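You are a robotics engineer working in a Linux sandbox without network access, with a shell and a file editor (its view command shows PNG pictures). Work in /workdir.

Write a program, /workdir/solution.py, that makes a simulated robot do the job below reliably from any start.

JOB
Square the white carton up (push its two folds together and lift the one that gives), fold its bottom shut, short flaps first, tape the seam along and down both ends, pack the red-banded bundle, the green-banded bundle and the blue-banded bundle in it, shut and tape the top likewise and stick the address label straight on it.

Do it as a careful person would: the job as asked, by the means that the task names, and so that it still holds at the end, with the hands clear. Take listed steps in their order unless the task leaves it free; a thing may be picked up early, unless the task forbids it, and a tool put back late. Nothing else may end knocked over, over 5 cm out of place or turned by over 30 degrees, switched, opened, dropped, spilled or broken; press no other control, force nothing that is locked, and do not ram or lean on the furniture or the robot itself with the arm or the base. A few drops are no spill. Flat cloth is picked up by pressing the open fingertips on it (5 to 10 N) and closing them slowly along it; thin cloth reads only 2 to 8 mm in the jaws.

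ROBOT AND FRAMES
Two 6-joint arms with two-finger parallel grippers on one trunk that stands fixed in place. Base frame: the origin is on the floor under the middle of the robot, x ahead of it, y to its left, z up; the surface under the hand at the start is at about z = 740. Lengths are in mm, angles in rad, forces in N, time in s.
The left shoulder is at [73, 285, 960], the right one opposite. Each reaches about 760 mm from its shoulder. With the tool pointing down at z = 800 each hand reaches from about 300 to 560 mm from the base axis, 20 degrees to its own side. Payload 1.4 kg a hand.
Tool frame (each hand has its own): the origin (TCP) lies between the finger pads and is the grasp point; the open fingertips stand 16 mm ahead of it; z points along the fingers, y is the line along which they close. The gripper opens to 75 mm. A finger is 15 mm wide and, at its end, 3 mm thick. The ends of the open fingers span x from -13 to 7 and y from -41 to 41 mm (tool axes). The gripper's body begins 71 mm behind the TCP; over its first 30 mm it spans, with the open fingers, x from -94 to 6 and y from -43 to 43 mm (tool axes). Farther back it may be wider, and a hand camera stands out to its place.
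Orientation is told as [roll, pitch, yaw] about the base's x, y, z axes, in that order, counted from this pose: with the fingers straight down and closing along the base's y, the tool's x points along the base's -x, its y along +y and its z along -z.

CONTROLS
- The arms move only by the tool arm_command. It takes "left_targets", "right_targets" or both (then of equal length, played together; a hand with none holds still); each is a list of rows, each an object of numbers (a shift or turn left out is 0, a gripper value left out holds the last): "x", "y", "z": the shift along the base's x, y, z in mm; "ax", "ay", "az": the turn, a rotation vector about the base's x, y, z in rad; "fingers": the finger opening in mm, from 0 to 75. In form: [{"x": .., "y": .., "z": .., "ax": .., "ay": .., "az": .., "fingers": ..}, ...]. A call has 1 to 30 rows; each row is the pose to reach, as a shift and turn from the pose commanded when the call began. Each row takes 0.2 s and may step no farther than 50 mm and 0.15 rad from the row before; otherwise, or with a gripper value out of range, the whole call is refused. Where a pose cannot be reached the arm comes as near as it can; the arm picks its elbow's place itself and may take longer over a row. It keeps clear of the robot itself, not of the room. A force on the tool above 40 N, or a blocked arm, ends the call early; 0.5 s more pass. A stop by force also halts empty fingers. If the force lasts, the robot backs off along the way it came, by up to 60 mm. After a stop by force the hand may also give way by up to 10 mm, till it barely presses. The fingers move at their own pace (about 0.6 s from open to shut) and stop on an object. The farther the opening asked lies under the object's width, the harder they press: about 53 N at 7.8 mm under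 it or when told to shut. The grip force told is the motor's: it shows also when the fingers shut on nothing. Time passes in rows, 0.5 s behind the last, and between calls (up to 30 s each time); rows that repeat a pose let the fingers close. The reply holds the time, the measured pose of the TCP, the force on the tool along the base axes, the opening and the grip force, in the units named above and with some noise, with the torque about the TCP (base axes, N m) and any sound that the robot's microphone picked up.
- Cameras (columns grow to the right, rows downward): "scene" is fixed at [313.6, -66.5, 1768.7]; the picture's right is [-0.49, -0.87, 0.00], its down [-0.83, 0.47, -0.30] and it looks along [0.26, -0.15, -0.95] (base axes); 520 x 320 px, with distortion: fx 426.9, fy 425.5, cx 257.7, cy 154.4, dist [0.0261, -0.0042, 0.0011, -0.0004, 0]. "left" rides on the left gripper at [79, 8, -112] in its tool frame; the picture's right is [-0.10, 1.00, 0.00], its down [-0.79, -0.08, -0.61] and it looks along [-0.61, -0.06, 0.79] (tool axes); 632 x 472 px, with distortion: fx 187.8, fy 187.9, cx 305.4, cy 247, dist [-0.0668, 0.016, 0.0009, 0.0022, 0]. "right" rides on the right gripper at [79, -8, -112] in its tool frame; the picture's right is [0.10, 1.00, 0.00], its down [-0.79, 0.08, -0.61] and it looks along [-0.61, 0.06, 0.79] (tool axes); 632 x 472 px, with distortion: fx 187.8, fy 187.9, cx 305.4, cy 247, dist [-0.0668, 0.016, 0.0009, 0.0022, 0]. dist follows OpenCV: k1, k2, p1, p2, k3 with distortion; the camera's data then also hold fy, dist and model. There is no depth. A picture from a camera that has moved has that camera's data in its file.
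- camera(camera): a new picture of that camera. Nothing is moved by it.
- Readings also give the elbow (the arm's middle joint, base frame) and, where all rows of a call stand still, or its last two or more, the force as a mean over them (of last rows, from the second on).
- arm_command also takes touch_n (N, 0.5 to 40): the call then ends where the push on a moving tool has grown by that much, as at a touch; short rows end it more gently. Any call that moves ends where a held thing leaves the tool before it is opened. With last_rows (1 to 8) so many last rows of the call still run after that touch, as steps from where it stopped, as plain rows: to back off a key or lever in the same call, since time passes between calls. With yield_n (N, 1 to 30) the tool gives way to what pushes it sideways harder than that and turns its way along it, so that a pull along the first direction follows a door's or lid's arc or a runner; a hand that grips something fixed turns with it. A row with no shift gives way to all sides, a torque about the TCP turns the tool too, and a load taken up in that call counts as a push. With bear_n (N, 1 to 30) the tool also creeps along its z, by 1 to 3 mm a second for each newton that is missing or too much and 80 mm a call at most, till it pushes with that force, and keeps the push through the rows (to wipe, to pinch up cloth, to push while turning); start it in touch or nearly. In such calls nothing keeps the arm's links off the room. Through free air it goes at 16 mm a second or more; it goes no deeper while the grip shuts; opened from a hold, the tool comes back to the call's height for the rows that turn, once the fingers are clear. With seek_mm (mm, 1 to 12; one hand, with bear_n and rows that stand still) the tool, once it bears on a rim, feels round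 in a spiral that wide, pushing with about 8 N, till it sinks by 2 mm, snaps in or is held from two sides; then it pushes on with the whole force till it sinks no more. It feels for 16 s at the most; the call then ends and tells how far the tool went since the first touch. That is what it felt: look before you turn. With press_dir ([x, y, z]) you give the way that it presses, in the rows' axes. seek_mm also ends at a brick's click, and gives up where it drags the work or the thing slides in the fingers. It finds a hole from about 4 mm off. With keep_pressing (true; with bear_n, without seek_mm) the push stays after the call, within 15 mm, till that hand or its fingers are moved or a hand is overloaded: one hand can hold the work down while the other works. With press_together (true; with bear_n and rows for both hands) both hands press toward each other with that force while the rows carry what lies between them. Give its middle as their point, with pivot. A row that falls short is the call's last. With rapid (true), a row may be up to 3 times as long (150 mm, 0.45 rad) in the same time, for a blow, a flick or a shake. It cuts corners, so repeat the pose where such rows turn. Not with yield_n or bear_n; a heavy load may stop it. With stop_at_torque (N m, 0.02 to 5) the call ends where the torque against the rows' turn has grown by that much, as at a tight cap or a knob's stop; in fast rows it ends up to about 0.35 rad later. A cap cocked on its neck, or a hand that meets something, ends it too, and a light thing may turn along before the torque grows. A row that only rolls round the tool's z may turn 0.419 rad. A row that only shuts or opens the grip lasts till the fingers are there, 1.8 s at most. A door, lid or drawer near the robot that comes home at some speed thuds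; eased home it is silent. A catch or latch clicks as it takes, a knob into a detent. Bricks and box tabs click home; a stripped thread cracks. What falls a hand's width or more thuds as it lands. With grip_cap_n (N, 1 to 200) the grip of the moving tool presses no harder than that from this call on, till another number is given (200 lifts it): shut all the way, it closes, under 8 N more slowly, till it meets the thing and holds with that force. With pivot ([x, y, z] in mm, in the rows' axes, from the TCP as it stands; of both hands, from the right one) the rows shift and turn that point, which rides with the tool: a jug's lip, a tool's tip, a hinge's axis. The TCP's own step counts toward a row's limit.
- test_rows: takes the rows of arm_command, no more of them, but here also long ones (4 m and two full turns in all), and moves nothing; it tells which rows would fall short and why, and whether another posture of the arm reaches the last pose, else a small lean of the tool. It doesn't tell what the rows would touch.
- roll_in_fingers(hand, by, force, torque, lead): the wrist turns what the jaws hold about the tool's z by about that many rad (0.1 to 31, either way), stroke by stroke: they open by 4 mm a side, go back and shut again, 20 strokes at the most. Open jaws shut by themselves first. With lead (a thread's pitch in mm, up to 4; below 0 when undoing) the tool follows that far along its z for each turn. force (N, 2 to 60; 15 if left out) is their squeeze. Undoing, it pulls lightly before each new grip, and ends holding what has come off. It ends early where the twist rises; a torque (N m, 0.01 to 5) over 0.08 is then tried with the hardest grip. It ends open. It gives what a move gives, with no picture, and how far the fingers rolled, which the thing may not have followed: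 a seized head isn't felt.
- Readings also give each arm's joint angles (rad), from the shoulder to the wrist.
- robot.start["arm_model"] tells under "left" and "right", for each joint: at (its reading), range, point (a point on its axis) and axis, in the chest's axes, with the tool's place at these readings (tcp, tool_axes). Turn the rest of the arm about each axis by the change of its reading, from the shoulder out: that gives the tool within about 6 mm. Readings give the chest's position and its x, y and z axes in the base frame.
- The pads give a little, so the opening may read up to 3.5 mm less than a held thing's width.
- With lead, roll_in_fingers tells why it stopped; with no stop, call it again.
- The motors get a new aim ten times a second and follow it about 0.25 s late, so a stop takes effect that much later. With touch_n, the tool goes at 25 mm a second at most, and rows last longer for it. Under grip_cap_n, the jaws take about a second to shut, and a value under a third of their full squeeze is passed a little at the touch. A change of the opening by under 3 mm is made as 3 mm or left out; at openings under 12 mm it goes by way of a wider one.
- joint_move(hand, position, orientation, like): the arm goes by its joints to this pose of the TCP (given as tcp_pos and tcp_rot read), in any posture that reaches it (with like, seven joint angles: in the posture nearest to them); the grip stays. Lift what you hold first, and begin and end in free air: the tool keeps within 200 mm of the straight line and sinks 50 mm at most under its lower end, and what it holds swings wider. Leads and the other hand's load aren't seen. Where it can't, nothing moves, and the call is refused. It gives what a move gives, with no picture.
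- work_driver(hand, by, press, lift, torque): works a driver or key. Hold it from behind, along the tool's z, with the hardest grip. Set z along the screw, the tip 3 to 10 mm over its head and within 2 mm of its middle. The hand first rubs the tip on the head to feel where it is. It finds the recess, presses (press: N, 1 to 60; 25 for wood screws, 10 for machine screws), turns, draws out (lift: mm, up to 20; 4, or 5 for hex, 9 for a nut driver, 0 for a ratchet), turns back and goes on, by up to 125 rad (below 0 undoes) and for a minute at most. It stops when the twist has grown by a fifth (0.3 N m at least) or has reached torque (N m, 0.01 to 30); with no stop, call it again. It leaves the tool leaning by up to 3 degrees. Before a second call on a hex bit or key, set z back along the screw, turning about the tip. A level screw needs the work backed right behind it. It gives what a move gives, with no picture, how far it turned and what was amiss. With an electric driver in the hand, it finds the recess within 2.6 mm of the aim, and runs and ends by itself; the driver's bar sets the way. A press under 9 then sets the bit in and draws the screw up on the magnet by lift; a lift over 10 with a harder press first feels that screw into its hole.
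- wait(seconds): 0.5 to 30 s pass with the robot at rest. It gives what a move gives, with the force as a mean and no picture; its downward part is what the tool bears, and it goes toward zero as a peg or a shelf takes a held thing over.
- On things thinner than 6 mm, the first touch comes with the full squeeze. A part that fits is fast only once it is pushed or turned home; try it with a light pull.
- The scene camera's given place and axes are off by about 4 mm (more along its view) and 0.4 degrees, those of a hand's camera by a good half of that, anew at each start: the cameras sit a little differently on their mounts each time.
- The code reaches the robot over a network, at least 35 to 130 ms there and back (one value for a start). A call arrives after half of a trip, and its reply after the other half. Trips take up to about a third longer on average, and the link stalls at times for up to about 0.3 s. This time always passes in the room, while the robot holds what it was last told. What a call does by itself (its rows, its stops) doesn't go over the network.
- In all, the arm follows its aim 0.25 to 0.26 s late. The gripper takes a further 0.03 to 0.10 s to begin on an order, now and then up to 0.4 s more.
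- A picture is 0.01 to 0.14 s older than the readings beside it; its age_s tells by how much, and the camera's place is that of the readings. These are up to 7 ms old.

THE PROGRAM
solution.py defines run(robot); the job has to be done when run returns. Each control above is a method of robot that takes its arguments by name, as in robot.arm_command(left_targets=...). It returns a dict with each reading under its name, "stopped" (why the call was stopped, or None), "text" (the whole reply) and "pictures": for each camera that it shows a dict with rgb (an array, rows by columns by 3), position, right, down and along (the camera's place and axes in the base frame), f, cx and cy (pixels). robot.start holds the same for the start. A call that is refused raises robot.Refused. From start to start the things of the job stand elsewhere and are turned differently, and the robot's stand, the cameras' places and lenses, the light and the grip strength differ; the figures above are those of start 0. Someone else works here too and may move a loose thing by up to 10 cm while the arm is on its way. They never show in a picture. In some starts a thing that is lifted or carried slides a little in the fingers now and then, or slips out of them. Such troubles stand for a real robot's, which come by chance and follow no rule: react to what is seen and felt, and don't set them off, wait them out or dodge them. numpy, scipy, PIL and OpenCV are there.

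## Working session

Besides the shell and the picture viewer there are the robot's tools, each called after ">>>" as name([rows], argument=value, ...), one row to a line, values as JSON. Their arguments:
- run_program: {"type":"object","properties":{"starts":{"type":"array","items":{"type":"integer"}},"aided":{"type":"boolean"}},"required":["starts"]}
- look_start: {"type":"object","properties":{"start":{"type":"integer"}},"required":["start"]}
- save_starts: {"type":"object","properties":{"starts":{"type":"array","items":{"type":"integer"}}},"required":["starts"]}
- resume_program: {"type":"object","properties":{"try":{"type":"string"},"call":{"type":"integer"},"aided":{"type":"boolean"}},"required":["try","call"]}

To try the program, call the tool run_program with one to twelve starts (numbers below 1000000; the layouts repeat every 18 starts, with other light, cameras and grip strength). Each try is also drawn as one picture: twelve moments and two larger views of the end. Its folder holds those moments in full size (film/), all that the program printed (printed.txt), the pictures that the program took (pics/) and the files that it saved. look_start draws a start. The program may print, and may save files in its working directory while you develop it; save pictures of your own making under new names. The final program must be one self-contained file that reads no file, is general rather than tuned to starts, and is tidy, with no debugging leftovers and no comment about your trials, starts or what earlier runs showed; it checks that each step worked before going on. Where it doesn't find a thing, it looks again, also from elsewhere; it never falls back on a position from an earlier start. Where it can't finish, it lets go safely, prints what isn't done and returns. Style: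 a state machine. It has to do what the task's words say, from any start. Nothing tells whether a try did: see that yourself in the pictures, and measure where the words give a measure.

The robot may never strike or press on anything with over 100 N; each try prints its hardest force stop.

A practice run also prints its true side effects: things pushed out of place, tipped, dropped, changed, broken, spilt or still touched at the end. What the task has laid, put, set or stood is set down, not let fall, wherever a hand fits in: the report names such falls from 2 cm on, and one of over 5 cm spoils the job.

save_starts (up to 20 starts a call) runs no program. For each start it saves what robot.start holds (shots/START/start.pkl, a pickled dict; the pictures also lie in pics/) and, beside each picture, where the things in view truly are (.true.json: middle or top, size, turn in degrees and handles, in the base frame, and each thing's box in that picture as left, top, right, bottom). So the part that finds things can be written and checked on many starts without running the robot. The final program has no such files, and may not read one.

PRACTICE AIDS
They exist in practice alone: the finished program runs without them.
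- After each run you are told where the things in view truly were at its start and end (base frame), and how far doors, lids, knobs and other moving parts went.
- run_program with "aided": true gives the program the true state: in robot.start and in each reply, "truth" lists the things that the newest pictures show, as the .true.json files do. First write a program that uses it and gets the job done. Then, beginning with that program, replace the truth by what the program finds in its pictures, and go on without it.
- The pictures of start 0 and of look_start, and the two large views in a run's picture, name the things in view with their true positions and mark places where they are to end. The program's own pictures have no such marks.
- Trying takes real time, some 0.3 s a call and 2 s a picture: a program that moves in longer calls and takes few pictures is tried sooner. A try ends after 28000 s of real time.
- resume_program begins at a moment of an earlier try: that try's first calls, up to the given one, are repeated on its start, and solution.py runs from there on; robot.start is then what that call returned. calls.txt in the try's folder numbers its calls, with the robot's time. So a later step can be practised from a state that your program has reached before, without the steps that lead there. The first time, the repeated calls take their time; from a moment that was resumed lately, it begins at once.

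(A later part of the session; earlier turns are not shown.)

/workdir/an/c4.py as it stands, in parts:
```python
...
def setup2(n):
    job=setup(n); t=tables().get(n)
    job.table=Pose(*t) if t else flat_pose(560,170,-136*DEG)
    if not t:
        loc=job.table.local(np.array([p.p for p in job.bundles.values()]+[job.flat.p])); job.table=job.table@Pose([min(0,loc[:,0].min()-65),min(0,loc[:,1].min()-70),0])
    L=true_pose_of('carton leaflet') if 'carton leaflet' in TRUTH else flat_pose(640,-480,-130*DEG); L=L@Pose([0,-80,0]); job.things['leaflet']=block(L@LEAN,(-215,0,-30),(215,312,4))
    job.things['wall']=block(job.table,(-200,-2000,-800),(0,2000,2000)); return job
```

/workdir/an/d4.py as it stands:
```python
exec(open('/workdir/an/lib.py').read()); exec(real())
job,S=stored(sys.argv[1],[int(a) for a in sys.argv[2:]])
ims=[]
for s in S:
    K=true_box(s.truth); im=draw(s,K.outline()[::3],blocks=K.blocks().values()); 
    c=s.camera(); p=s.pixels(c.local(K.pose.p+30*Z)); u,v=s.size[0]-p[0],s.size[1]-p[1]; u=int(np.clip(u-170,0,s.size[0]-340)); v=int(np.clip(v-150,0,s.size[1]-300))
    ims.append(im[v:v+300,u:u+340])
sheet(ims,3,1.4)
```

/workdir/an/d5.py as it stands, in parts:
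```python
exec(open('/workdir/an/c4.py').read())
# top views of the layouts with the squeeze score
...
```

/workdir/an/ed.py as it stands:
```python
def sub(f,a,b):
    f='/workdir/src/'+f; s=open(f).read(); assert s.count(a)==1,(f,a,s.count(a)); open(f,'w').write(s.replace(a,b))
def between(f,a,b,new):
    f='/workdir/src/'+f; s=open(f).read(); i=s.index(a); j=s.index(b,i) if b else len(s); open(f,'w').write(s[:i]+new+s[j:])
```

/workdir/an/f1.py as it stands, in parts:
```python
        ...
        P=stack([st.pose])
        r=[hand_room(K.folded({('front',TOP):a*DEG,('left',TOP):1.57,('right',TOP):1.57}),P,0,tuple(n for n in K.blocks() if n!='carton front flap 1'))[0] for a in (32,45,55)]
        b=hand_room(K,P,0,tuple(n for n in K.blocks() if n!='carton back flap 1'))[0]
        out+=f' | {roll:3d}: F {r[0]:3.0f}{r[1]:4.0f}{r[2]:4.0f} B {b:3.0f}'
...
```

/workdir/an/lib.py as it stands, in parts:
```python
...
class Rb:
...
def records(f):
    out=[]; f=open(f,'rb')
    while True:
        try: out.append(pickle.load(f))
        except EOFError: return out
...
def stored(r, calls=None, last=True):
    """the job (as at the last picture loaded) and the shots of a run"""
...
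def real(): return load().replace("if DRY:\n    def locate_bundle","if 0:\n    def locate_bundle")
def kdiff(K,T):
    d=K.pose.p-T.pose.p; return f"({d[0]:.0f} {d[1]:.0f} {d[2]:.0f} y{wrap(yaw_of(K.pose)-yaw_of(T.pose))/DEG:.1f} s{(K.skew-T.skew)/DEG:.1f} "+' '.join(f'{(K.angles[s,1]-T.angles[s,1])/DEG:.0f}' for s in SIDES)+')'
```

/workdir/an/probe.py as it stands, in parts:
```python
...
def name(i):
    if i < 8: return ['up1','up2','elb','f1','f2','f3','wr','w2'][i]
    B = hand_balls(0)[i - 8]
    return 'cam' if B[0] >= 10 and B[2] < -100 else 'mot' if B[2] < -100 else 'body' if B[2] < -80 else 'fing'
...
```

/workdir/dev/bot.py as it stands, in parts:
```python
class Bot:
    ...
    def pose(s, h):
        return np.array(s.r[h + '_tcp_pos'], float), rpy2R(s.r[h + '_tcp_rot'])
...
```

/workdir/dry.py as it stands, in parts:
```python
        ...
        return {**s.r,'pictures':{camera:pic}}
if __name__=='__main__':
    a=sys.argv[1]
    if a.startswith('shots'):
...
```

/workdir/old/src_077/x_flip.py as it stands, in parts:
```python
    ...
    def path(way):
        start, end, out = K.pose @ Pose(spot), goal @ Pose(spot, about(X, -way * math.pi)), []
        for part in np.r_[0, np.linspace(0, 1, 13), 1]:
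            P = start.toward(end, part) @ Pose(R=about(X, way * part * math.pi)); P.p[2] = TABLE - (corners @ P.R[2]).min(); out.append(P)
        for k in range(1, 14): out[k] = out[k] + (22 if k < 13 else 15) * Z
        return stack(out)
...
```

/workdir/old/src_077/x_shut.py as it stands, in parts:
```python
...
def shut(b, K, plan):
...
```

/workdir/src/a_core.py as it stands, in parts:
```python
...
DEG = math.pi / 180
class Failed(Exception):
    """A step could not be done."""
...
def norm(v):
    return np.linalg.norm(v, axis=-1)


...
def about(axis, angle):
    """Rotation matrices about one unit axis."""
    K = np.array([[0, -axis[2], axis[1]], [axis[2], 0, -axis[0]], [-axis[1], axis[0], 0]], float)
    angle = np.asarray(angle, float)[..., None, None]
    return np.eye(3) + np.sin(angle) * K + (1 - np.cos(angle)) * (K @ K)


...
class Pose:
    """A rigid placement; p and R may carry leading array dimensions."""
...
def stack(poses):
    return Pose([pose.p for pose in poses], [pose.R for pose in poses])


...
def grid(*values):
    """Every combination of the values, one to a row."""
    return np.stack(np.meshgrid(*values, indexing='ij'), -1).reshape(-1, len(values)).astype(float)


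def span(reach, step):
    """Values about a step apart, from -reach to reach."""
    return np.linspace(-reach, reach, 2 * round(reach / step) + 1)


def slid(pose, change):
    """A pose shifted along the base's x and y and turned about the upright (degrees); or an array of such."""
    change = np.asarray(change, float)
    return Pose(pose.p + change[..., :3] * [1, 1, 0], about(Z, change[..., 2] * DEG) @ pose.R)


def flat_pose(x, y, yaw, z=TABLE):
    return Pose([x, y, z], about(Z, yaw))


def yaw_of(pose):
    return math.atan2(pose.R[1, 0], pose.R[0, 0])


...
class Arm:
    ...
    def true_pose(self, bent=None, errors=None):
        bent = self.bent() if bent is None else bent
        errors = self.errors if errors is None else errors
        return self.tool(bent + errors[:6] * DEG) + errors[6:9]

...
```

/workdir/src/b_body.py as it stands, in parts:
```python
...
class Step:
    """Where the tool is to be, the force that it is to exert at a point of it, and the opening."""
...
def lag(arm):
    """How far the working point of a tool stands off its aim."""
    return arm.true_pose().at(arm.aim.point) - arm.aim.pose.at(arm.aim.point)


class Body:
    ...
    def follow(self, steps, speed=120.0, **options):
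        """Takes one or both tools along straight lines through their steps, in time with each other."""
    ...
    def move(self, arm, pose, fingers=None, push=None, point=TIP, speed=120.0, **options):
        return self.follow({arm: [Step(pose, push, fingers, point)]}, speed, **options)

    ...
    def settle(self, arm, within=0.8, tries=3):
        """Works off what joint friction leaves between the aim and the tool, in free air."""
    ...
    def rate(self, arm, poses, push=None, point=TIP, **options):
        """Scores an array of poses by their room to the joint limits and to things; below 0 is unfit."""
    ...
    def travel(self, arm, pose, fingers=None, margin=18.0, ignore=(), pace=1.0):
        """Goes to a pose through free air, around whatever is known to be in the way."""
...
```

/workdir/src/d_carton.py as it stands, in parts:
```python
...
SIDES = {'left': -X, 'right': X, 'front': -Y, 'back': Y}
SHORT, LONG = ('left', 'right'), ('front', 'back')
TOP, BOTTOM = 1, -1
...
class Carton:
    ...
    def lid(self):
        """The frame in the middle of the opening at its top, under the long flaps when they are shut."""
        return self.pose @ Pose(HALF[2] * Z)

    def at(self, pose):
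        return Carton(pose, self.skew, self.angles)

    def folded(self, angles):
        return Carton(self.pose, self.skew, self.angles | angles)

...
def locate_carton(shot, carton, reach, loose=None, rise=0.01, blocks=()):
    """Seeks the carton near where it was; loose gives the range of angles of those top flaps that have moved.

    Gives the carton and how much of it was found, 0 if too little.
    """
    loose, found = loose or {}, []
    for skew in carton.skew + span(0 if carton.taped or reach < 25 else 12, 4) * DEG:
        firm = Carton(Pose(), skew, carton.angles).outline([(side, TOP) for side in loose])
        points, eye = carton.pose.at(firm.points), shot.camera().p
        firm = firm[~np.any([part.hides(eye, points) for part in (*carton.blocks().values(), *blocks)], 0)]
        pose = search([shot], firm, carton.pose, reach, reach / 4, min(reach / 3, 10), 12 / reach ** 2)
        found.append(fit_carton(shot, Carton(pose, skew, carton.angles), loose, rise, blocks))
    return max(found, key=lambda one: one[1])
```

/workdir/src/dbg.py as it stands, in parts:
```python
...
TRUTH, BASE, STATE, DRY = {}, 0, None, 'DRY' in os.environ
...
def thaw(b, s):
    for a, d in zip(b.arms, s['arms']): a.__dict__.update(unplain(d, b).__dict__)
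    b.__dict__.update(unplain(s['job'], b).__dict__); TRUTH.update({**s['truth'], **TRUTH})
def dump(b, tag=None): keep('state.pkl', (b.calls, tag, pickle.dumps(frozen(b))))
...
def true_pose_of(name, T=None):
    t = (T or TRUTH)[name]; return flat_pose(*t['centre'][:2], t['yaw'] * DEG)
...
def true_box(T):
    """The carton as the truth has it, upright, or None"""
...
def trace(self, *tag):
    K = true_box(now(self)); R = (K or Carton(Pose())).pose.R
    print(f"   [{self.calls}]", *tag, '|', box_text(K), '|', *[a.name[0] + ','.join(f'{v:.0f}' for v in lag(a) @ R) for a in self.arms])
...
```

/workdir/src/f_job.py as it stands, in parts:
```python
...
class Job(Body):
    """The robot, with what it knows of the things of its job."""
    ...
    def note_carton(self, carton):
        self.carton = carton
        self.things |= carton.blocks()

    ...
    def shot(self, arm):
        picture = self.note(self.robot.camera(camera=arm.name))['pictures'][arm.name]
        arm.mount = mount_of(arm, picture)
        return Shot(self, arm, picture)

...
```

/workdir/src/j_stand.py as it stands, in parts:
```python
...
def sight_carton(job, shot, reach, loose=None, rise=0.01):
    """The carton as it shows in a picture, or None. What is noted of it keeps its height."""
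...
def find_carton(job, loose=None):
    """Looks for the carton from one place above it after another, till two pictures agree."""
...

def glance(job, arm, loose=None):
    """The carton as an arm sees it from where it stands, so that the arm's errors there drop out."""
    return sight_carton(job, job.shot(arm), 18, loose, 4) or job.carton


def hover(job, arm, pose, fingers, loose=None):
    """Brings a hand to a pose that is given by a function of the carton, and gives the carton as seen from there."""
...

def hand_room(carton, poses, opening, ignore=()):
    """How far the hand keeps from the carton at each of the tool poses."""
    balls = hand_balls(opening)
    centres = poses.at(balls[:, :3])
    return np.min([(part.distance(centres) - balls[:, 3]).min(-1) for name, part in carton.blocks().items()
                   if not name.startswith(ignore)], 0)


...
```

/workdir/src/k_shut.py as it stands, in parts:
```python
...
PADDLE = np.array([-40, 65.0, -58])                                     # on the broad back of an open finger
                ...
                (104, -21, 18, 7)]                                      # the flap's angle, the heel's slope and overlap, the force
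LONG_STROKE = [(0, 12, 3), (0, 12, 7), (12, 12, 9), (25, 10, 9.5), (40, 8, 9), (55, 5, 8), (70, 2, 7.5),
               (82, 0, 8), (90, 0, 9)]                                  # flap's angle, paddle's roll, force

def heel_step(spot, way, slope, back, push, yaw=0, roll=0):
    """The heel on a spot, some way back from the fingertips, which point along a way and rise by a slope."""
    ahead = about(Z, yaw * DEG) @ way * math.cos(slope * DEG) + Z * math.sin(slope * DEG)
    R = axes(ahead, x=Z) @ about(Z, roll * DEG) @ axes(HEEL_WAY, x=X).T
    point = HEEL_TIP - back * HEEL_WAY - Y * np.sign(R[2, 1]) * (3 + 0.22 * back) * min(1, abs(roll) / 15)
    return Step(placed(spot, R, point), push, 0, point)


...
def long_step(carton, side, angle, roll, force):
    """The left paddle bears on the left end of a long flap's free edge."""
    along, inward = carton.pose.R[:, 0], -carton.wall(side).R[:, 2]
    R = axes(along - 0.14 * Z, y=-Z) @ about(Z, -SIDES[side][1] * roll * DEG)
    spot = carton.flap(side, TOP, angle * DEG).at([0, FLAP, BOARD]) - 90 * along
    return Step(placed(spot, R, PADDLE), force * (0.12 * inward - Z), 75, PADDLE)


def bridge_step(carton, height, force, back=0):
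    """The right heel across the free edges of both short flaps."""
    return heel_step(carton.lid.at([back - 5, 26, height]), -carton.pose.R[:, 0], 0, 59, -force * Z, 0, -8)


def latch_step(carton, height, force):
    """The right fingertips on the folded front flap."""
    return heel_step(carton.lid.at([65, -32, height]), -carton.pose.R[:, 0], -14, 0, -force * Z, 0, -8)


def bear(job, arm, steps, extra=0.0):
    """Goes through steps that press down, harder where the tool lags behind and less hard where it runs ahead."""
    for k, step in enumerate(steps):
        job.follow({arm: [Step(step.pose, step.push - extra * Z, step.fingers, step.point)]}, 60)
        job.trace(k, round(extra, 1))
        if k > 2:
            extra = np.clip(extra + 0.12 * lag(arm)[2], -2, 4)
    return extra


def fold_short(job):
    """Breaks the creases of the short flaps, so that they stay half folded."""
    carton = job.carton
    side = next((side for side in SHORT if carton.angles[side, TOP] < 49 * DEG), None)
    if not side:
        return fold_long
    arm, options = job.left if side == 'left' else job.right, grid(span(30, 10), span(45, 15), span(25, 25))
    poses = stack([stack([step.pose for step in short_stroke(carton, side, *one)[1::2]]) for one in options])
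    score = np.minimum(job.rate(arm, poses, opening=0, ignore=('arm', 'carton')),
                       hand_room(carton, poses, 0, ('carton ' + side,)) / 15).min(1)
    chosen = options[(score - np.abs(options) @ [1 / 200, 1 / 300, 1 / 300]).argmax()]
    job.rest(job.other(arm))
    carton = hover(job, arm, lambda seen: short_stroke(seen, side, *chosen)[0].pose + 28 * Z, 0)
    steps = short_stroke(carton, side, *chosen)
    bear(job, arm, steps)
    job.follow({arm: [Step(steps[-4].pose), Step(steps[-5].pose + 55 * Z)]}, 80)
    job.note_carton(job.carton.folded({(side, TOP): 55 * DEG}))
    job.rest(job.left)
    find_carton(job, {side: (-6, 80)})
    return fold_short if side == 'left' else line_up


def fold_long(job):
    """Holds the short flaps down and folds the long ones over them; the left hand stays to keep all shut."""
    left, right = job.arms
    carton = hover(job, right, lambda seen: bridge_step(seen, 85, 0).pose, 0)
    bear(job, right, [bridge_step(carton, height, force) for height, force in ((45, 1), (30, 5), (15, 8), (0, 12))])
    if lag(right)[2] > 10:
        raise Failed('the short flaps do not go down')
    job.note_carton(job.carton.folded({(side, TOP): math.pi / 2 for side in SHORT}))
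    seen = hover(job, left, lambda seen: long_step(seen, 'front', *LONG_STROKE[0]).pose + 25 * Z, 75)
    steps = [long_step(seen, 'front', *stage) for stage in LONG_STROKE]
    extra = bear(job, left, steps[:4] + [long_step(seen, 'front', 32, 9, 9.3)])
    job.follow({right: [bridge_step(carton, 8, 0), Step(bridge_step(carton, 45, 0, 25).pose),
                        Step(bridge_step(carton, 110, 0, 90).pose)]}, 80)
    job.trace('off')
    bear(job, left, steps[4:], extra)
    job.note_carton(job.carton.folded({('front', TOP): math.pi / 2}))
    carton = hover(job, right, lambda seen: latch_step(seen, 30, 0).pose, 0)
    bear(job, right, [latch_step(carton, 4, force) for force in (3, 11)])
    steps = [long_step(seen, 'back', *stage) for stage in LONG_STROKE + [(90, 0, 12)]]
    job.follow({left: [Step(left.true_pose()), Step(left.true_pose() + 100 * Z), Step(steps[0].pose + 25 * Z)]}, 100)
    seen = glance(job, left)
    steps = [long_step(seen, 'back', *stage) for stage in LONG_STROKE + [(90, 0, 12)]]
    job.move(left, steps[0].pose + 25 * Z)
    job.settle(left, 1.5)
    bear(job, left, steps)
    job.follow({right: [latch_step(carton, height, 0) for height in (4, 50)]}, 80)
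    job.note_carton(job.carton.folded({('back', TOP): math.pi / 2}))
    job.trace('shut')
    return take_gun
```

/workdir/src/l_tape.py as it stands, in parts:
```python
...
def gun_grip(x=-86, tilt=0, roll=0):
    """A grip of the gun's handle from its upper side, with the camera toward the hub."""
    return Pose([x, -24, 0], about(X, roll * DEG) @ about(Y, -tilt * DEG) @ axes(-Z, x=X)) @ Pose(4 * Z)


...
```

```bash
cd /workdir && python3 - <<'E'
exec(open('an/ed.py').read())
f='src/d_carton.py'
sub(f,"span(0 if carton.taped or reach < 25 else 12, 4)","span(0 if max(carton.angles.values()) > 0.5 or reach < 35 else 12, 4)")
f='src/j_stand.py'
sub(f,"job.shot(arm), 18, loose, 4)","job.shot(arm), 30, loose, 4)")
f='src/k_shut.py'
s=open(f).read()
s=s[:s.index('def fold_long(job)')]+'''def fold_down(job, side, upto=90):
    """Brings the left hand over a long flap and folds it. Gives the steps beyond an angle, which are left out."""
    steps = long_stroke(hover(job, job.left, lambda seen: long_stroke(seen, side)[0].pose + 25 * Z, 75), side)
    later = sum(stage[0] > upto for stage in LONG_STROKE)
    bear(job, job.left, steps[:len(steps) - later])
    return steps[len(steps) - later:]


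def fold_long(job):
    """Holds the short flaps down and folds the long ones over them; the left hand stays to keep all shut."""
    left, right = job.arms
    if max(job.carton.angles[side, TOP] for side in LONG) < 20 * DEG:
        carton = hover(job, right, lambda seen: bridge_step(seen, 85, 0).pose, 0)
        bear(job, right, [bridge_step(carton, height, force) for height, force in ((45, 1), (30, 5), (15, 8), (0, 11))])
        if lag(right)[2] > 10:
            raise Failed('the short flaps do not go down')
        job.note_carton(job.carton.folded({(side, TOP): 95 * DEG for side in SHORT}))
        steps = fold_down(job, 'front', 50)
        job.follow({right: [bridge_step(carton, *mark) for mark in ((8, 0), (45, 0, 25, 5), (110, 0, 90, 8))]}, 80)
        bear(job, left, steps, 0)
    else:
        fold_down(job, 'front')
    job.note_carton(job.carton.folded({(side, TOP): math.pi / 2 for side in (*SHORT, 'front')}))
    carton = hover(job, right, lambda seen: latch_step(seen, 30, 0).pose, 0)
    bear(job, right, [latch_step(carton, 4, force) for force in (3, 11)])
    job.follow({left: [Step(left.true_pose()), Step(left.true_pose() + 100 * Z)]}, 100)
    fold_down(job, 'back')
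    job.move(left, left.aim.pose, push=-12 * Z, point=PADDLE)
    job.follow({right: [latch_step(carton, height, 0) for height in (4, 50)]}, 80)
    job.note_carton(job.carton.folded({('back', TOP): math.pi / 2}))
    carton = find_carton(job, {side: (30, 93) for side in LONG})
    job.trace('shut')
    if min(carton.angles[side, TOP] for side in LONG) < 78 * DEG:
        raise Failed('the long flaps are not held shut')
    job.note_carton(carton.folded({(side, TOP): math.pi / 2 for side in SIDES}))
    return take_gun
'''
open(f,'w').write(s)
between(f,'def bear(','def fold_short','''def bear(job, arm, steps, settled=3):
    """Goes through steps that press down, harder where the tool lags behind and less hard where it runs ahead."""
    extra = 0.0
    for number, step in enumerate(steps):
        for _ in range(3):
            job.follow({arm: [Step(step.pose, step.push - extra * Z, step.fingers, step.point)]}, 60)
            job.trace(number, round(extra, 1))
            behind = lag(arm)[2] * (number >= settled)
            extra = np.clip(extra + 0.12 * behind, -1.5, 4)
            if behind < 9:
                break


''')
between(f,'def bridge_step(','def latch_step','''def long_stroke(carton, side):
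    """The paddle slides a long flap in and down from where it stands."""
    now = carton.angles[side, TOP] / DEG
    stages = [stage for stage in LONG_STROKE if stage[0] > min(now, 70) + 6]
    return [long_step(carton, side, *stage) for stage in [(now, stages[0][1], force) for force in (3, 7)] + stages]


def bridge_step(carton, height, force, back=0, aside=0):
    """The right heel across the free edges of both short flaps."""
    return heel_step(carton.lid.at([back - 5, 29 + aside, height]), -carton.pose.R[:, 0], 0, 59, -force * Z, 0, -5)


''')
between(f,'LONG_STROKE = ','def heel_step','''LONG_STROKE = [(12, 12, 9), (25, 10, 9.5), (37, 8, 9.5), (48, 6, 9), (60, 4, 8.5), (72, 2, 8), (83, 0, 8),
               (90, 0, 9)]                                              # the flap's angle, the paddle's roll, the force


''')
E
cat > an/f2.py <<'E'
exec(open('/workdir/an/lib.py').read()); exec(real())
import time
for c in map(int,sys.argv[2:]):
    job,S=stored(sys.argv[1],[c]); s=S[0]; K=true_box(s.truth); t=time.time()
    if c==266: job.carton=job.carton.folded({(side, TOP): 95 * DEG for side in SHORT})
    others=[thing for name, thing in job.things.items() if not name.startswith(('carton', 'wall'))]
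    F,p=locate_carton(s,job.carton,30,None,4,others); print(c,'prior',kdiff(job.carton,K),'found',kdiff(F,K),round(p,2),round(time.time()-t,1))
E
python3 an/f2.py 088_start6 212 233 258 266 283 290; python3 an/d4.py 088_start6 258 266 283 290
```

```text
212 prior (1 -1 1 y0.2 s-0 1 1 0 2) found (-1 -2 -0 y-0.1 s-1 -0 2 -0 2) 0.64 1.7
233 prior (-3 0 1 y-0.1 s0 -1 2 2 2) found (2 -4 0 y-0.3 s0 -1 2 1 1) 0.62 1.7
258 prior (1 -1 1 y0.9 s-1 -1 -1 1 1) found (2 2 -2 y0.2 s2 -1 -1 0 -0) 0.67 1.7
266 prior (11 19 2 y-2.3 s-0 -8 2 -0 0) found (-4 20 0 y0.4 s-13 -8 2 -0 1) 0.57 1.7
283 prior (-10 23 -0 y-7.2 s0 0 0 0 1) found (0 -4 1 y1.4 s0 -0 1 1 0) 0.59 1.6
290 prior (-10 24 2 y-7.4 s0 0 0 0 1) found (1 -1 -1 y1.0 s1 0 -0 1 0) 0.49 1.6Traceback (most recent call last):
  File "<stdin>", line 3, in <module>
  File "<string>", line 2, in sub
FileNotFoundError: [Errno 2] No such file or directory: '/workdir/src/src/d_carton.py'
```

```bash
cd /workdir && cat an/ed.py && python3 - <<'E'
exec(open('an/ed.py').read())
f='d_carton.py'
sub(f,"span(0 if carton.taped or reach < 25 else 12, 4)","span(0 if max(carton.angles.values()) > 0.5 or reach < 35 else 12, 4)")
f='j_stand.py'
sub(f,"job.shot(arm), 18, loose, 4)","job.shot(arm), 30, loose, 4)")
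f='k_shut.py'
s=open('src/'+f).read()
s=s[:s.index('def fold_long(job)')]+'''def fold_down(job, side, upto=90):
    """Brings the left hand over a long flap and folds it. Gives the steps beyond an angle, which are left out."""
    steps = long_stroke(hover(job, job.left, lambda seen: long_stroke(seen, side)[0].pose + 25 * Z, 75), side)
    later = sum(stage[0] > upto for stage in LONG_STROKE)
    bear(job, job.left, steps[:len(steps) - later])
    return steps[len(steps) - later:]


def fold_long(job):
    """Holds the short flaps down and folds the long ones over them; the left hand stays to keep all shut."""
    left, right = job.arms
    if max(job.carton.angles[side, TOP] for side in LONG) < 20 * DEG:
        carton = hover(job, right, lambda seen: bridge_step(seen, 85, 0).pose, 0)
        bear(job, right, [bridge_step(carton, height, force) for height, force in ((45, 1), (30, 5), (15, 8), (0, 11))])
        if lag(right)[2] > 10:
            raise Failed('the short flaps do not go down')
        job.note_carton(job.carton.folded({(side, TOP): 95 * DEG for side in SHORT}))
        steps = fold_down(job, 'front', 50)
        job.follow({right: [bridge_step(carton, *mark) for mark in ((8, 0), (45, 0, 25, 5), (110, 0, 90, 8))]}, 80)
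        bear(job, left, steps, 0)
    else:
        fold_down(job, 'front')
    job.note_carton(job.carton.folded({(side, TOP): math.pi / 2 for side in (*SHORT, 'front')}))
    carton = hover(job, right, lambda seen: latch_step(seen, 30, 0).pose, 0)
    bear(job, right, [latch_step(carton, 4, force) for force in (3, 11)])
    job.follow({left: [Step(left.true_pose()), Step(left.true_pose() + 100 * Z)]}, 100)
    fold_down(job, 'back')
    job.move(left, left.aim.pose, push=-12 * Z, point=PADDLE)
    job.follow({right: [latch_step(carton, height, 0) for height in (4, 50)]}, 80)
    job.note_carton(job.carton.folded({('back', TOP): math.pi / 2}))
    carton = find_carton(job, {side: (30, 93) for side in LONG})
    job.trace('shut')
    if min(carton.angles[side, TOP] for side in LONG) < 78 * DEG:
        raise Failed('the long flaps are not held shut')
    job.note_carton(carton.folded({(side, TOP): math.pi / 2 for side in SIDES}))
    return take_gun
'''
open('src/'+f,'w').write(s)
between(f,'def bear(','def fold_short','''def bear(job, arm, steps, settled=3):
    """Goes through steps that press down, harder where the tool lags behind and less hard where it runs ahead."""
    extra = 0.0
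    for number, step in enumerate(steps):
        for _ in range(3):
            job.follow({arm: [Step(step.pose, step.push - extra * Z, step.fingers, step.point)]}, 60)
            job.trace(number, round(extra, 1))
            behind = lag(arm)[2] * (number >= settled)
            extra = np.clip(extra + 0.12 * behind, -1.5, 4)
            if behind < 9:
                break


''')
between(f,'def bridge_step(','def latch_step','''def long_stroke(carton, side):
    """The paddle slides a long flap in and down from where it stands."""
    now = carton.angles[side, TOP] / DEG
    stages = [stage for stage in LONG_STROKE if stage[0] > min(now, 70) + 6]
    return [long_step(carton, side, *stage) for stage in [(now, stages[0][1], force) for force in (3, 7)] + stages]


def bridge_step(carton, height, force, back=0, aside=0):
    """The right heel across the free edges of both short flaps."""
    return heel_step(carton.lid.at([back - 5, 29 + aside, height]), -carton.pose.R[:, 0], 0, 59, -force * Z, 0, -5)


''')
between(f,'LONG_STROKE = ','def heel_step','''LONG_STROKE = [(12, 12, 9), (25, 10, 9.5), (37, 8, 9.5), (48, 6, 9), (60, 4, 8.5), (72, 2, 8), (83, 0, 8),
               (90, 0, 9)]                                              # the flap's angle, the paddle's roll, the force


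''')
E
python3 an/f2.py 088_start6 212 233 258 266 283 290
```

```text
def sub(f,a,b):
    f='/workdir/src/'+f; s=open(f).read(); assert s.count(a)==1,(f,a,s.count(a)); open(f,'w').write(s.replace(a,b))
def between(f,a,b,new):
    f='/workdir/src/'+f; s=open(f).read(); i=s.index(a); j=s.index(b,i) if b else len(s); open(f,'w').write(s[:i]+new+s[j:])
212 prior (1 -1 1 y0.2 s-0 1 1 0 2) found (-1 -1 -1 y-0.0 s-0 -0 2 0 1) 0.59 0.3
233 prior (-3 0 1 y-0.1 s0 -1 2 2 2) found (2 -4 0 y-0.3 s0 -1 2 1 1) 0.62 0.3
258 prior (1 -1 1 y0.9 s-1 -1 -1 1 1) found (3 -0 -1 y0.3 s1 -2 -1 -0 0) 0.58 0.3
266 prior (11 19 2 y-2.3 s-0 -8 2 -0 0) found (9 12 1 y-12.2 s-0 -8 2 -1 0) 0.34 0.3
283 prior (-10 23 -0 y-7.2 s0 0 0 0 1) found (0 -4 1 y1.4 s0 -0 1 1 0) 0.59 0.3
290 prior (-10 24 2 y-7.4 s0 0 0 0 1) found (1 -1 -1 y1.0 s1 0 -0 1 0) 0.49 0.3
```

View /workdir/v/a.png

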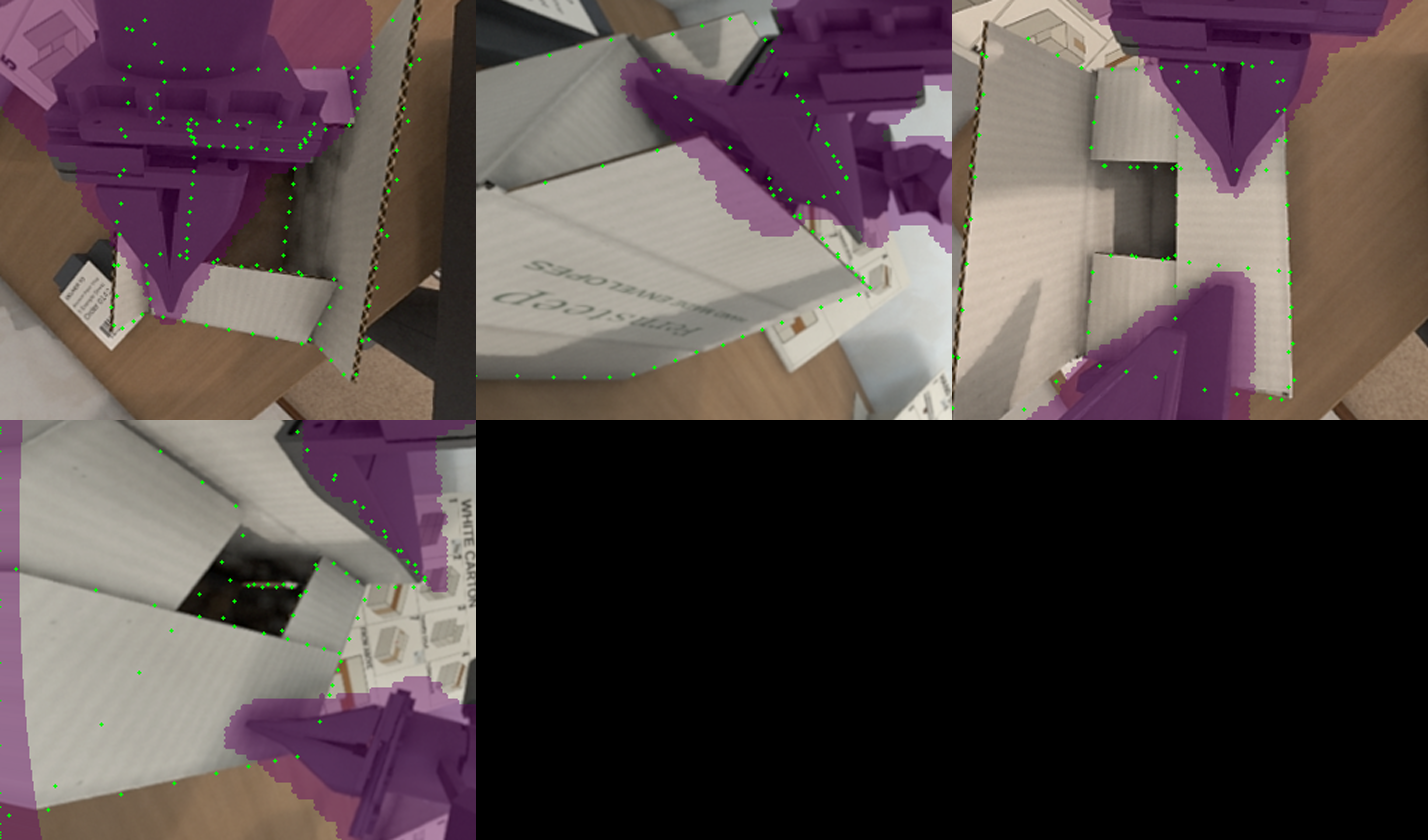

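```bash
cd /workdir && python3 - <<'E'
exec(open('an/ed.py').read())
f='j_stand.py'
between(f,'def glance(','def hand_room','''def glance(job, arm):
    """The carton as an arm sees it from where it stands, so that the arm's errors there drop out."""
    return sight_carton(job, job.shot(arm), 30, rise=4) or job.carton


def hover(job, arm, pose, fingers, eye=None):
    """Brings a hand to a pose that is given by a function of the carton, and gives the carton as seen then."""
    job.travel(arm, pose(job.carton), fingers)
    carton = glance(job, eye or arm)
    job.move(arm, pose(carton))
    job.settle(arm, 1.5)
    return carton


''')
f='k_shut.py'
sub(f,"""    steps = long_stroke(hover(job, job.left, lambda seen: long_stroke(seen, side)[0].pose + 25 * Z, 75), side)
""","""    eye = job.right if side == 'front' else job.left
    steps = long_stroke(hover(job, job.left, lambda seen: long_stroke(seen, side)[0].pose + 25 * Z, 75, eye), side)
""")
E
cat an/c4.py | head -30; cat > an/f3.py <<'E'
exec(open('/workdir/an/c4.py').read().split('\nif __name__')[0].split('\nfor n in')[0])
O=grid((-78,-90,-105,-120),(-12,-6,0,6,12,20,30),(-12,0,12))
G=stack([gun_grip(*o) for o in O])
O2=grid((-78,-100,-130,-165),span(50,10),(-15,0,15))
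A=stack([gun_grip(*o) for o in O2]); B=A@Pose(R=about(Z,math.pi))
def sc(job,P,G): return np.minimum(*(job.rate(job.right,P@G+h*Z,opening=50,touching=True,ignore=('arm','gun','carton','bundle')) for h in (0,45)))
for n in range(18):
    job=setup2(n); P=job.gun; s=sc(job,P,G); near=(np.abs(O[:,1])<=6)&(O[:,0]>-100)
    C=grid(span(30,15),span(30,15),span(21,7)); C=C[norm(C[:,:2])<36]
    t=sc(job,slid(P,C)[:,None],G[near&(O[:,2]==0)]).max(1)
    a,b=sc(job,P,A),sc(job,P,B)
    print(n,np.round(P.p[:2]),round(yaw_of(P)/DEG),f'direct {s[near].max():.2f}',O[near][s[near].argmax()],f'wide {s.max():.2f}',O[s.argmax()],f'slid {t.max():.2f}',C[t.argmax()],f'any {a.max():.2f}',O2[a.argmax()],f'flip {b.max():.2f}',O2[b.argmax()])
E
python3 an/f3.py 2>&1 | cut -c1-220
```

```text
exec(open('/workdir/an/lib.py').read()); exec(load())
import time
def setup(n):
    T=truth(n); TRUTH.clear(); TRUTH.update(T); job=Job(Rb(n))
    for a in job.arms:
        a.q=np.array([0.25 if a is job.left else -0.55, -0.25, 1.45, 1.35, math.pi / 2, 0]); a.sent=a.read=a.tool(a.q); a.aim=Step(a.sent)
    for c in BANDS: job.note_bundle(c,true_pose_of(c+'-banded bundle'))
    job.note_flat(true_flat()); L=true_pose_of('address label') if 'address label' in T else flat_pose(760,-80,-150*DEG); L.p[2]=LABEL_HEIGHT; job.note_label(L)
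    G=(true_pose_of('red tape gun') if 'red tape gun' in T else flat_pose(120,-620,-40*DEG))@Pose([31.4,6.2,29]); job.note_gun(G)
    return job
def tables():
    if os.path.exists('/workdir/an/tables.pkl'): return pickle.load(open('/workdir/an/tables.pkl','rb'))
    out={}
    for d in sorted(glob.glob('/workdir/runs/07[89]*')+glob.glob('/workdir/runs/08[01]*')):
        n=int(d.split('start')[1])
        try:
            job=Job(Rb(1)); TRUTH.clear(); thaw(job,pickle.loads(records(d+'/state.pkl')[-1][2])); T=job.table
            if T is None and n not in out:
                job,S=stored(os.path.basename(d)); T=None
            if T: out[n]=(T.p,T.R)
        except Exception as e: print(d,e)
    pickle.dump(out,open('/workdir/an/tables.pkl','wb')); return out
def setup2(n):
    job=setup(n); t=tables().get(n)
    job.table=Pose(*t) if t else flat_pose(560,170,-136*DEG)
    if not t:
        loc=job.table.local(np.array([p.p for p in job.bundles.values()]+[job.flat.p])); job.table=job.table@Pose([min(0,loc[:,0].min()-65),min(0,loc[:,1].min()-70),0])
    L=true_pose_of('carton leaflet') if 'carton leaflet' in TRUTH else flat_pose(640,-480,-130*DEG); L=L@Pose([0,-80,0]); job.things['leaflet']=block(L@LEAN,(-215,0,-30),(215,312,4))
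    job.things['wall']=block(job.table,(-200,-2000,-800),(0,2000,2000)); return job
0 [ 252. -690.] -36 direct -1.65 [-90.   6.  12.] wide -0.83 [-120.   30.   12.] slid 1.00 [-30. -15.  21.] any 0.37 [-165.   30.   15.] flip 1.00 [-78. -20. -15.]
1 [ 231. -573.] -15 direct 1.00 [-78.   6.  12.] wide 1.00 [-78.   6.  12.] slid 1.00 [-30. -15.   0.] any 1.00 [-78.  10.  15.] flip 1.00 [-78. -30.   0.]
2 [ 226. -604.] -48 direct -3.03 [-90.   6.  12.] wide -1.77 [-120.   30.   12.] slid 0.36 [-30.  15.  21.] any -0.25 [-165.   20.   15.] flip 1.00 [-78. -30.   0.]
3 [ 148. -635.] -40 direct 0.10 [-90.   6.  12.] wide 1.00 [-105.   20.   12.] slid 1.00 [-30. -15.   7.] any 1.00 [-100.   30.    0.] flip 1.00 [-78. -30.   0.]
4 [ 153. -602.] -42 direct -0.10 [-90.   6.  12.] wide 0.83 [-105.   20.   12.] slid 1.00 [-30. -15.   7.] any 0.96 [-100.   20.   15.] flip 1.00 [-78. -30.   0.]
5 [ 141. -456.] -22 direct -1.20 [-78.   0.   0.] wide -0.13 [-120.   20.  -12.] slid 1.00 [-15. -30.  21.] any -0.04 [-165.   20.   15.] flip -0.44 [-165.   30.    0.]
6 [  59. -561.] -35 direct 1.00 [-78.  -6.  12.] wide 1.00 [-78. -12.  12.] slid 1.00 [-30. -15.   0.] any 1.00 [-78. -20.  15.] flip 1.00 [-78. -30.   0.]
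7 [ 254. -530.] -44 direct -3.73 [-90.   6.  12.] wide -1.77 [-120.   30.   12.] slid 0.06 [-30. -15.  21.] any -0.55 [-130.   40.   15.] flip 1.00 [-78. -30.   0.]
8 [ 148. -635.] -40 direct 0.10 [-90.   6.  12.] wide 1.00 [-105.   20.   12.] slid 1.00 [-30. -15.   7.] any 1.00 [-100.   30.    0.] flip 1.00 [-78. -30.   0.]
9 [ 177. -558.] -23 direct 1.00 [-78.   0.  12.] wide 1.00 [-78.   0.  12.] slid 1.00 [-30. -15.  -7.] any 1.00 [-78.   0.  15.] flip 1.00 [-78. -30.   0.]
10 [ 218. -635.] -49 direct -2.92 [-90.   6.  12.] wide -1.92 [-120.   30.   12.] slid 0.38 [-30.  15.  21.] any -0.14 [-165.   30.   15.] flip 1.00 [-78. -30.   0.]
11 [ 148. -635.] -40 direct 0.10 [-90.   6.  12.] wide 1.00 [-105.   20.   12.] slid 1.00 [-30. -15.   7.] any 1.00 [-100.   30.    0.] flip 1.00 [-78. -30.   0.]
12 [ 222. -554.] -36 direct -1.15 [-90.   6.  12.] wide -0.02 [-90.  30.  12.] slid 1.00 [-30. -15.  14.] any -0.01 [-165.    0.    0.] flip 1.00 [-78. -30.   0.]
13 [ 148. -635.] -40 direct 0.10 [-90.   6.  12.] wide 1.00 [-105.   20.   12.] slid 1.00 [-30. -15.   7.] any 1.00 [-100.   30.    0.] flip 1.00 [-78. -30.   0.]
14 [  59. -561.] -35 direct 1.00 [-78.  -6.  12.] wide 1.00 [-78. -12.  12.] slid 1.00 [-30. -15.   0.] any 1.00 [-78. -20.  15.] flip 1.00 [-78. -30.   0.]
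15 [  95. -596.] -35 direct 1.00 [-78.  -6.  12.] wide 1.00 [-78.  -6.  12.] slid 1.00 [-30. -15.  -7.] any 1.00 [-78. -10.  15.] flip 1.00 [-78. -30.   0.]
16 [ 148. -635.] -40 direct 0.10 [-90.   6.  12.] wide 1.00 [-105.   20.   12.] slid 1.00 [-30. -15.   7.] any 1.00 [-100.   30.    0.] flip 1.00 [-78. -30.   0.]
17 [ 148. -635.] -40 direct 0.10 [-90.   6.  12.] wide 1.00 [-105.   20.   12.] slid 1.00 [-30. -15.   7.] any 1.00 [-100.   30.    0.] flip 1.00 [-78. -30.   0.]
```

```bash
cd /workdir && cat > an/f4.py <<'E'
exec(open('/workdir/an/c4.py').read().split('\nif __name__')[0].split('\nfor n in')[0])
out={}
for d in sorted(glob.glob('/workdir/runs/07[6-9]*')+glob.glob('/workdir/runs/08[0-4]*')):
    n=int(d.split('start')[1])%18
    try:
        job=Job(Rb(1)); TRUTH.clear(); thaw(job,pickle.loads(records(d+'/state.pkl')[-1][2]))
        o=out.setdefault(n,{})
        for k in ('gun','label','table'):
            if getattr(job,k,None) is not None: o[k]=(getattr(job,k).p,getattr(job,k).R)
        if 'leaflet' in job.things: o['leaflet']=(job.things['leaflet'].pose.p,job.things['leaflet'].pose.R,job.things['leaflet'].half)
        if 'red tape gun' in TRUTH: G=true_pose_of('red tape gun')@Pose([31.4,6.2,29]); o['tgun']=(G.p,G.R)
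    except Exception as e: pass
pickle.dump(out,open('/workdir/an/known.pkl','wb'))
for n in sorted(out): print(n,[ (k,*np.round(v[0][:2]),round(yaw_of(Pose(*v[:2]))/DEG)) for k,v in out[n].items() if k in('gun','tgun')], 'leaflet' in out[n], 'table' in out[n])
E
python3 an/f4.py | sed 's/np.float64//g'; ls runs | tail -40 | tr '\n' ' '
```

```text
0 [('gun', (249.0), (-692.0), -33), ('tgun', (252.0), (-690.0), -36)] True True
1 [('gun', (239.0), (-568.0), -13), ('tgun', (231.0), (-573.0), -15)] True True
2 [('gun', (211.0), (-605.0), -47), ('tgun', (226.0), (-604.0), -48)] True True
6 [('gun', (65.0), (-562.0), -34), ('tgun', (59.0), (-561.0), -35)] True True
8 [('gun', (78.0), (-648.0), -40), ('tgun', (87.0), (-644.0), -40)] True True
9 [('gun', (175.0), (-558.0), -22), ('tgun', (177.0), (-558.0), -23)] True True
12 [('gun', (220.0), (-557.0), -35), ('tgun', (222.0), (-554.0), -36)] True True
17 [('gun', (271.0), (-672.0), -43), ('tgun', (265.0), (-668.0), -44)] True True
073_start1 074_start1 075_start1 076_start1 077_start1 078_start0 078_start11 078_start13 078_start15 078_start16 078_start17 078_start2 078_start3 078_start5 078_start6 078_start7 078_start8 079_start1 079_start17 079_start2 079_start6 079_start8 079_start9 080_start0 080_start17 080_start2 080_start6 080_start9 081_start0 081_start6 081_start9 082_start1 083_start12 083_start6 083_start9 084_start1 085_start6 086_start6 087_start6 088_start6 
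```

```bash
cd /workdir && cat >> an/f4.py <<'E'
for d in sorted(glob.glob('/workdir/runs/0[0-9]*')):
    n=int(d.split('start')[1])%18; o=out.setdefault(n,{})
    if ('tgun' in o and 'tleaf' in o and 'tlabel' in o) or not os.path.exists(d+'/log.pkl'): continue
    try:
        for r in records(d+'/log.pkl')[:90]:
            for t in r.get('truth') or []:
                P=flat_pose(*t['centre'][:2],t.get('yaw',0)*DEG)
                if t['name']=='red tape gun' and 'tgun' not in o and t['centre'][2]<775: G=P@Pose([31.4,6.2,29]); o['tgun']=(G.p,G.R)
                if t['name']=='carton leaflet': o.setdefault('tleaf',(P.p,P.R))
                if t['name']=='address label': o.setdefault('tlabel',(P.p,P.R))
    except Exception as e: print(d,e)
pickle.dump(out,open('/workdir/an/known.pkl','wb'))
print('--')
for n in sorted(out): print(n,[ (k,*np.round(v[0][:2]),round(yaw_of(Pose(*v[:2]))/DEG)) for k,v in out[n].items() if k in('tgun','tleaf','tlabel')])
E
python3 an/f4.py | sed 's/np.float64//g' | sed -n '/^--/,$p'
```

```text
--
0 [('tgun', (252.0), (-690.0), -36)]
1 [('tgun', (231.0), (-573.0), -15), ('tlabel', (763.0), (-82.0), -155), ('tleaf', (647.0), (-493.0), -129)]
2 [('tgun', (226.0), (-604.0), -48)]
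3 []
5 []
6 [('tgun', (59.0), (-561.0), -35), ('tlabel', (590.0), (-110.0), -135), ('tleaf', (505.0), (-547.0), -135)]
7 []
8 [('tgun', (87.0), (-644.0), -40)]
9 [('tgun', (177.0), (-558.0), -23)]
11 []
12 [('tgun', (222.0), (-554.0), -36)]
13 []
14 []
15 []
16 []
17 [('tgun', (265.0), (-668.0), -44)]
```

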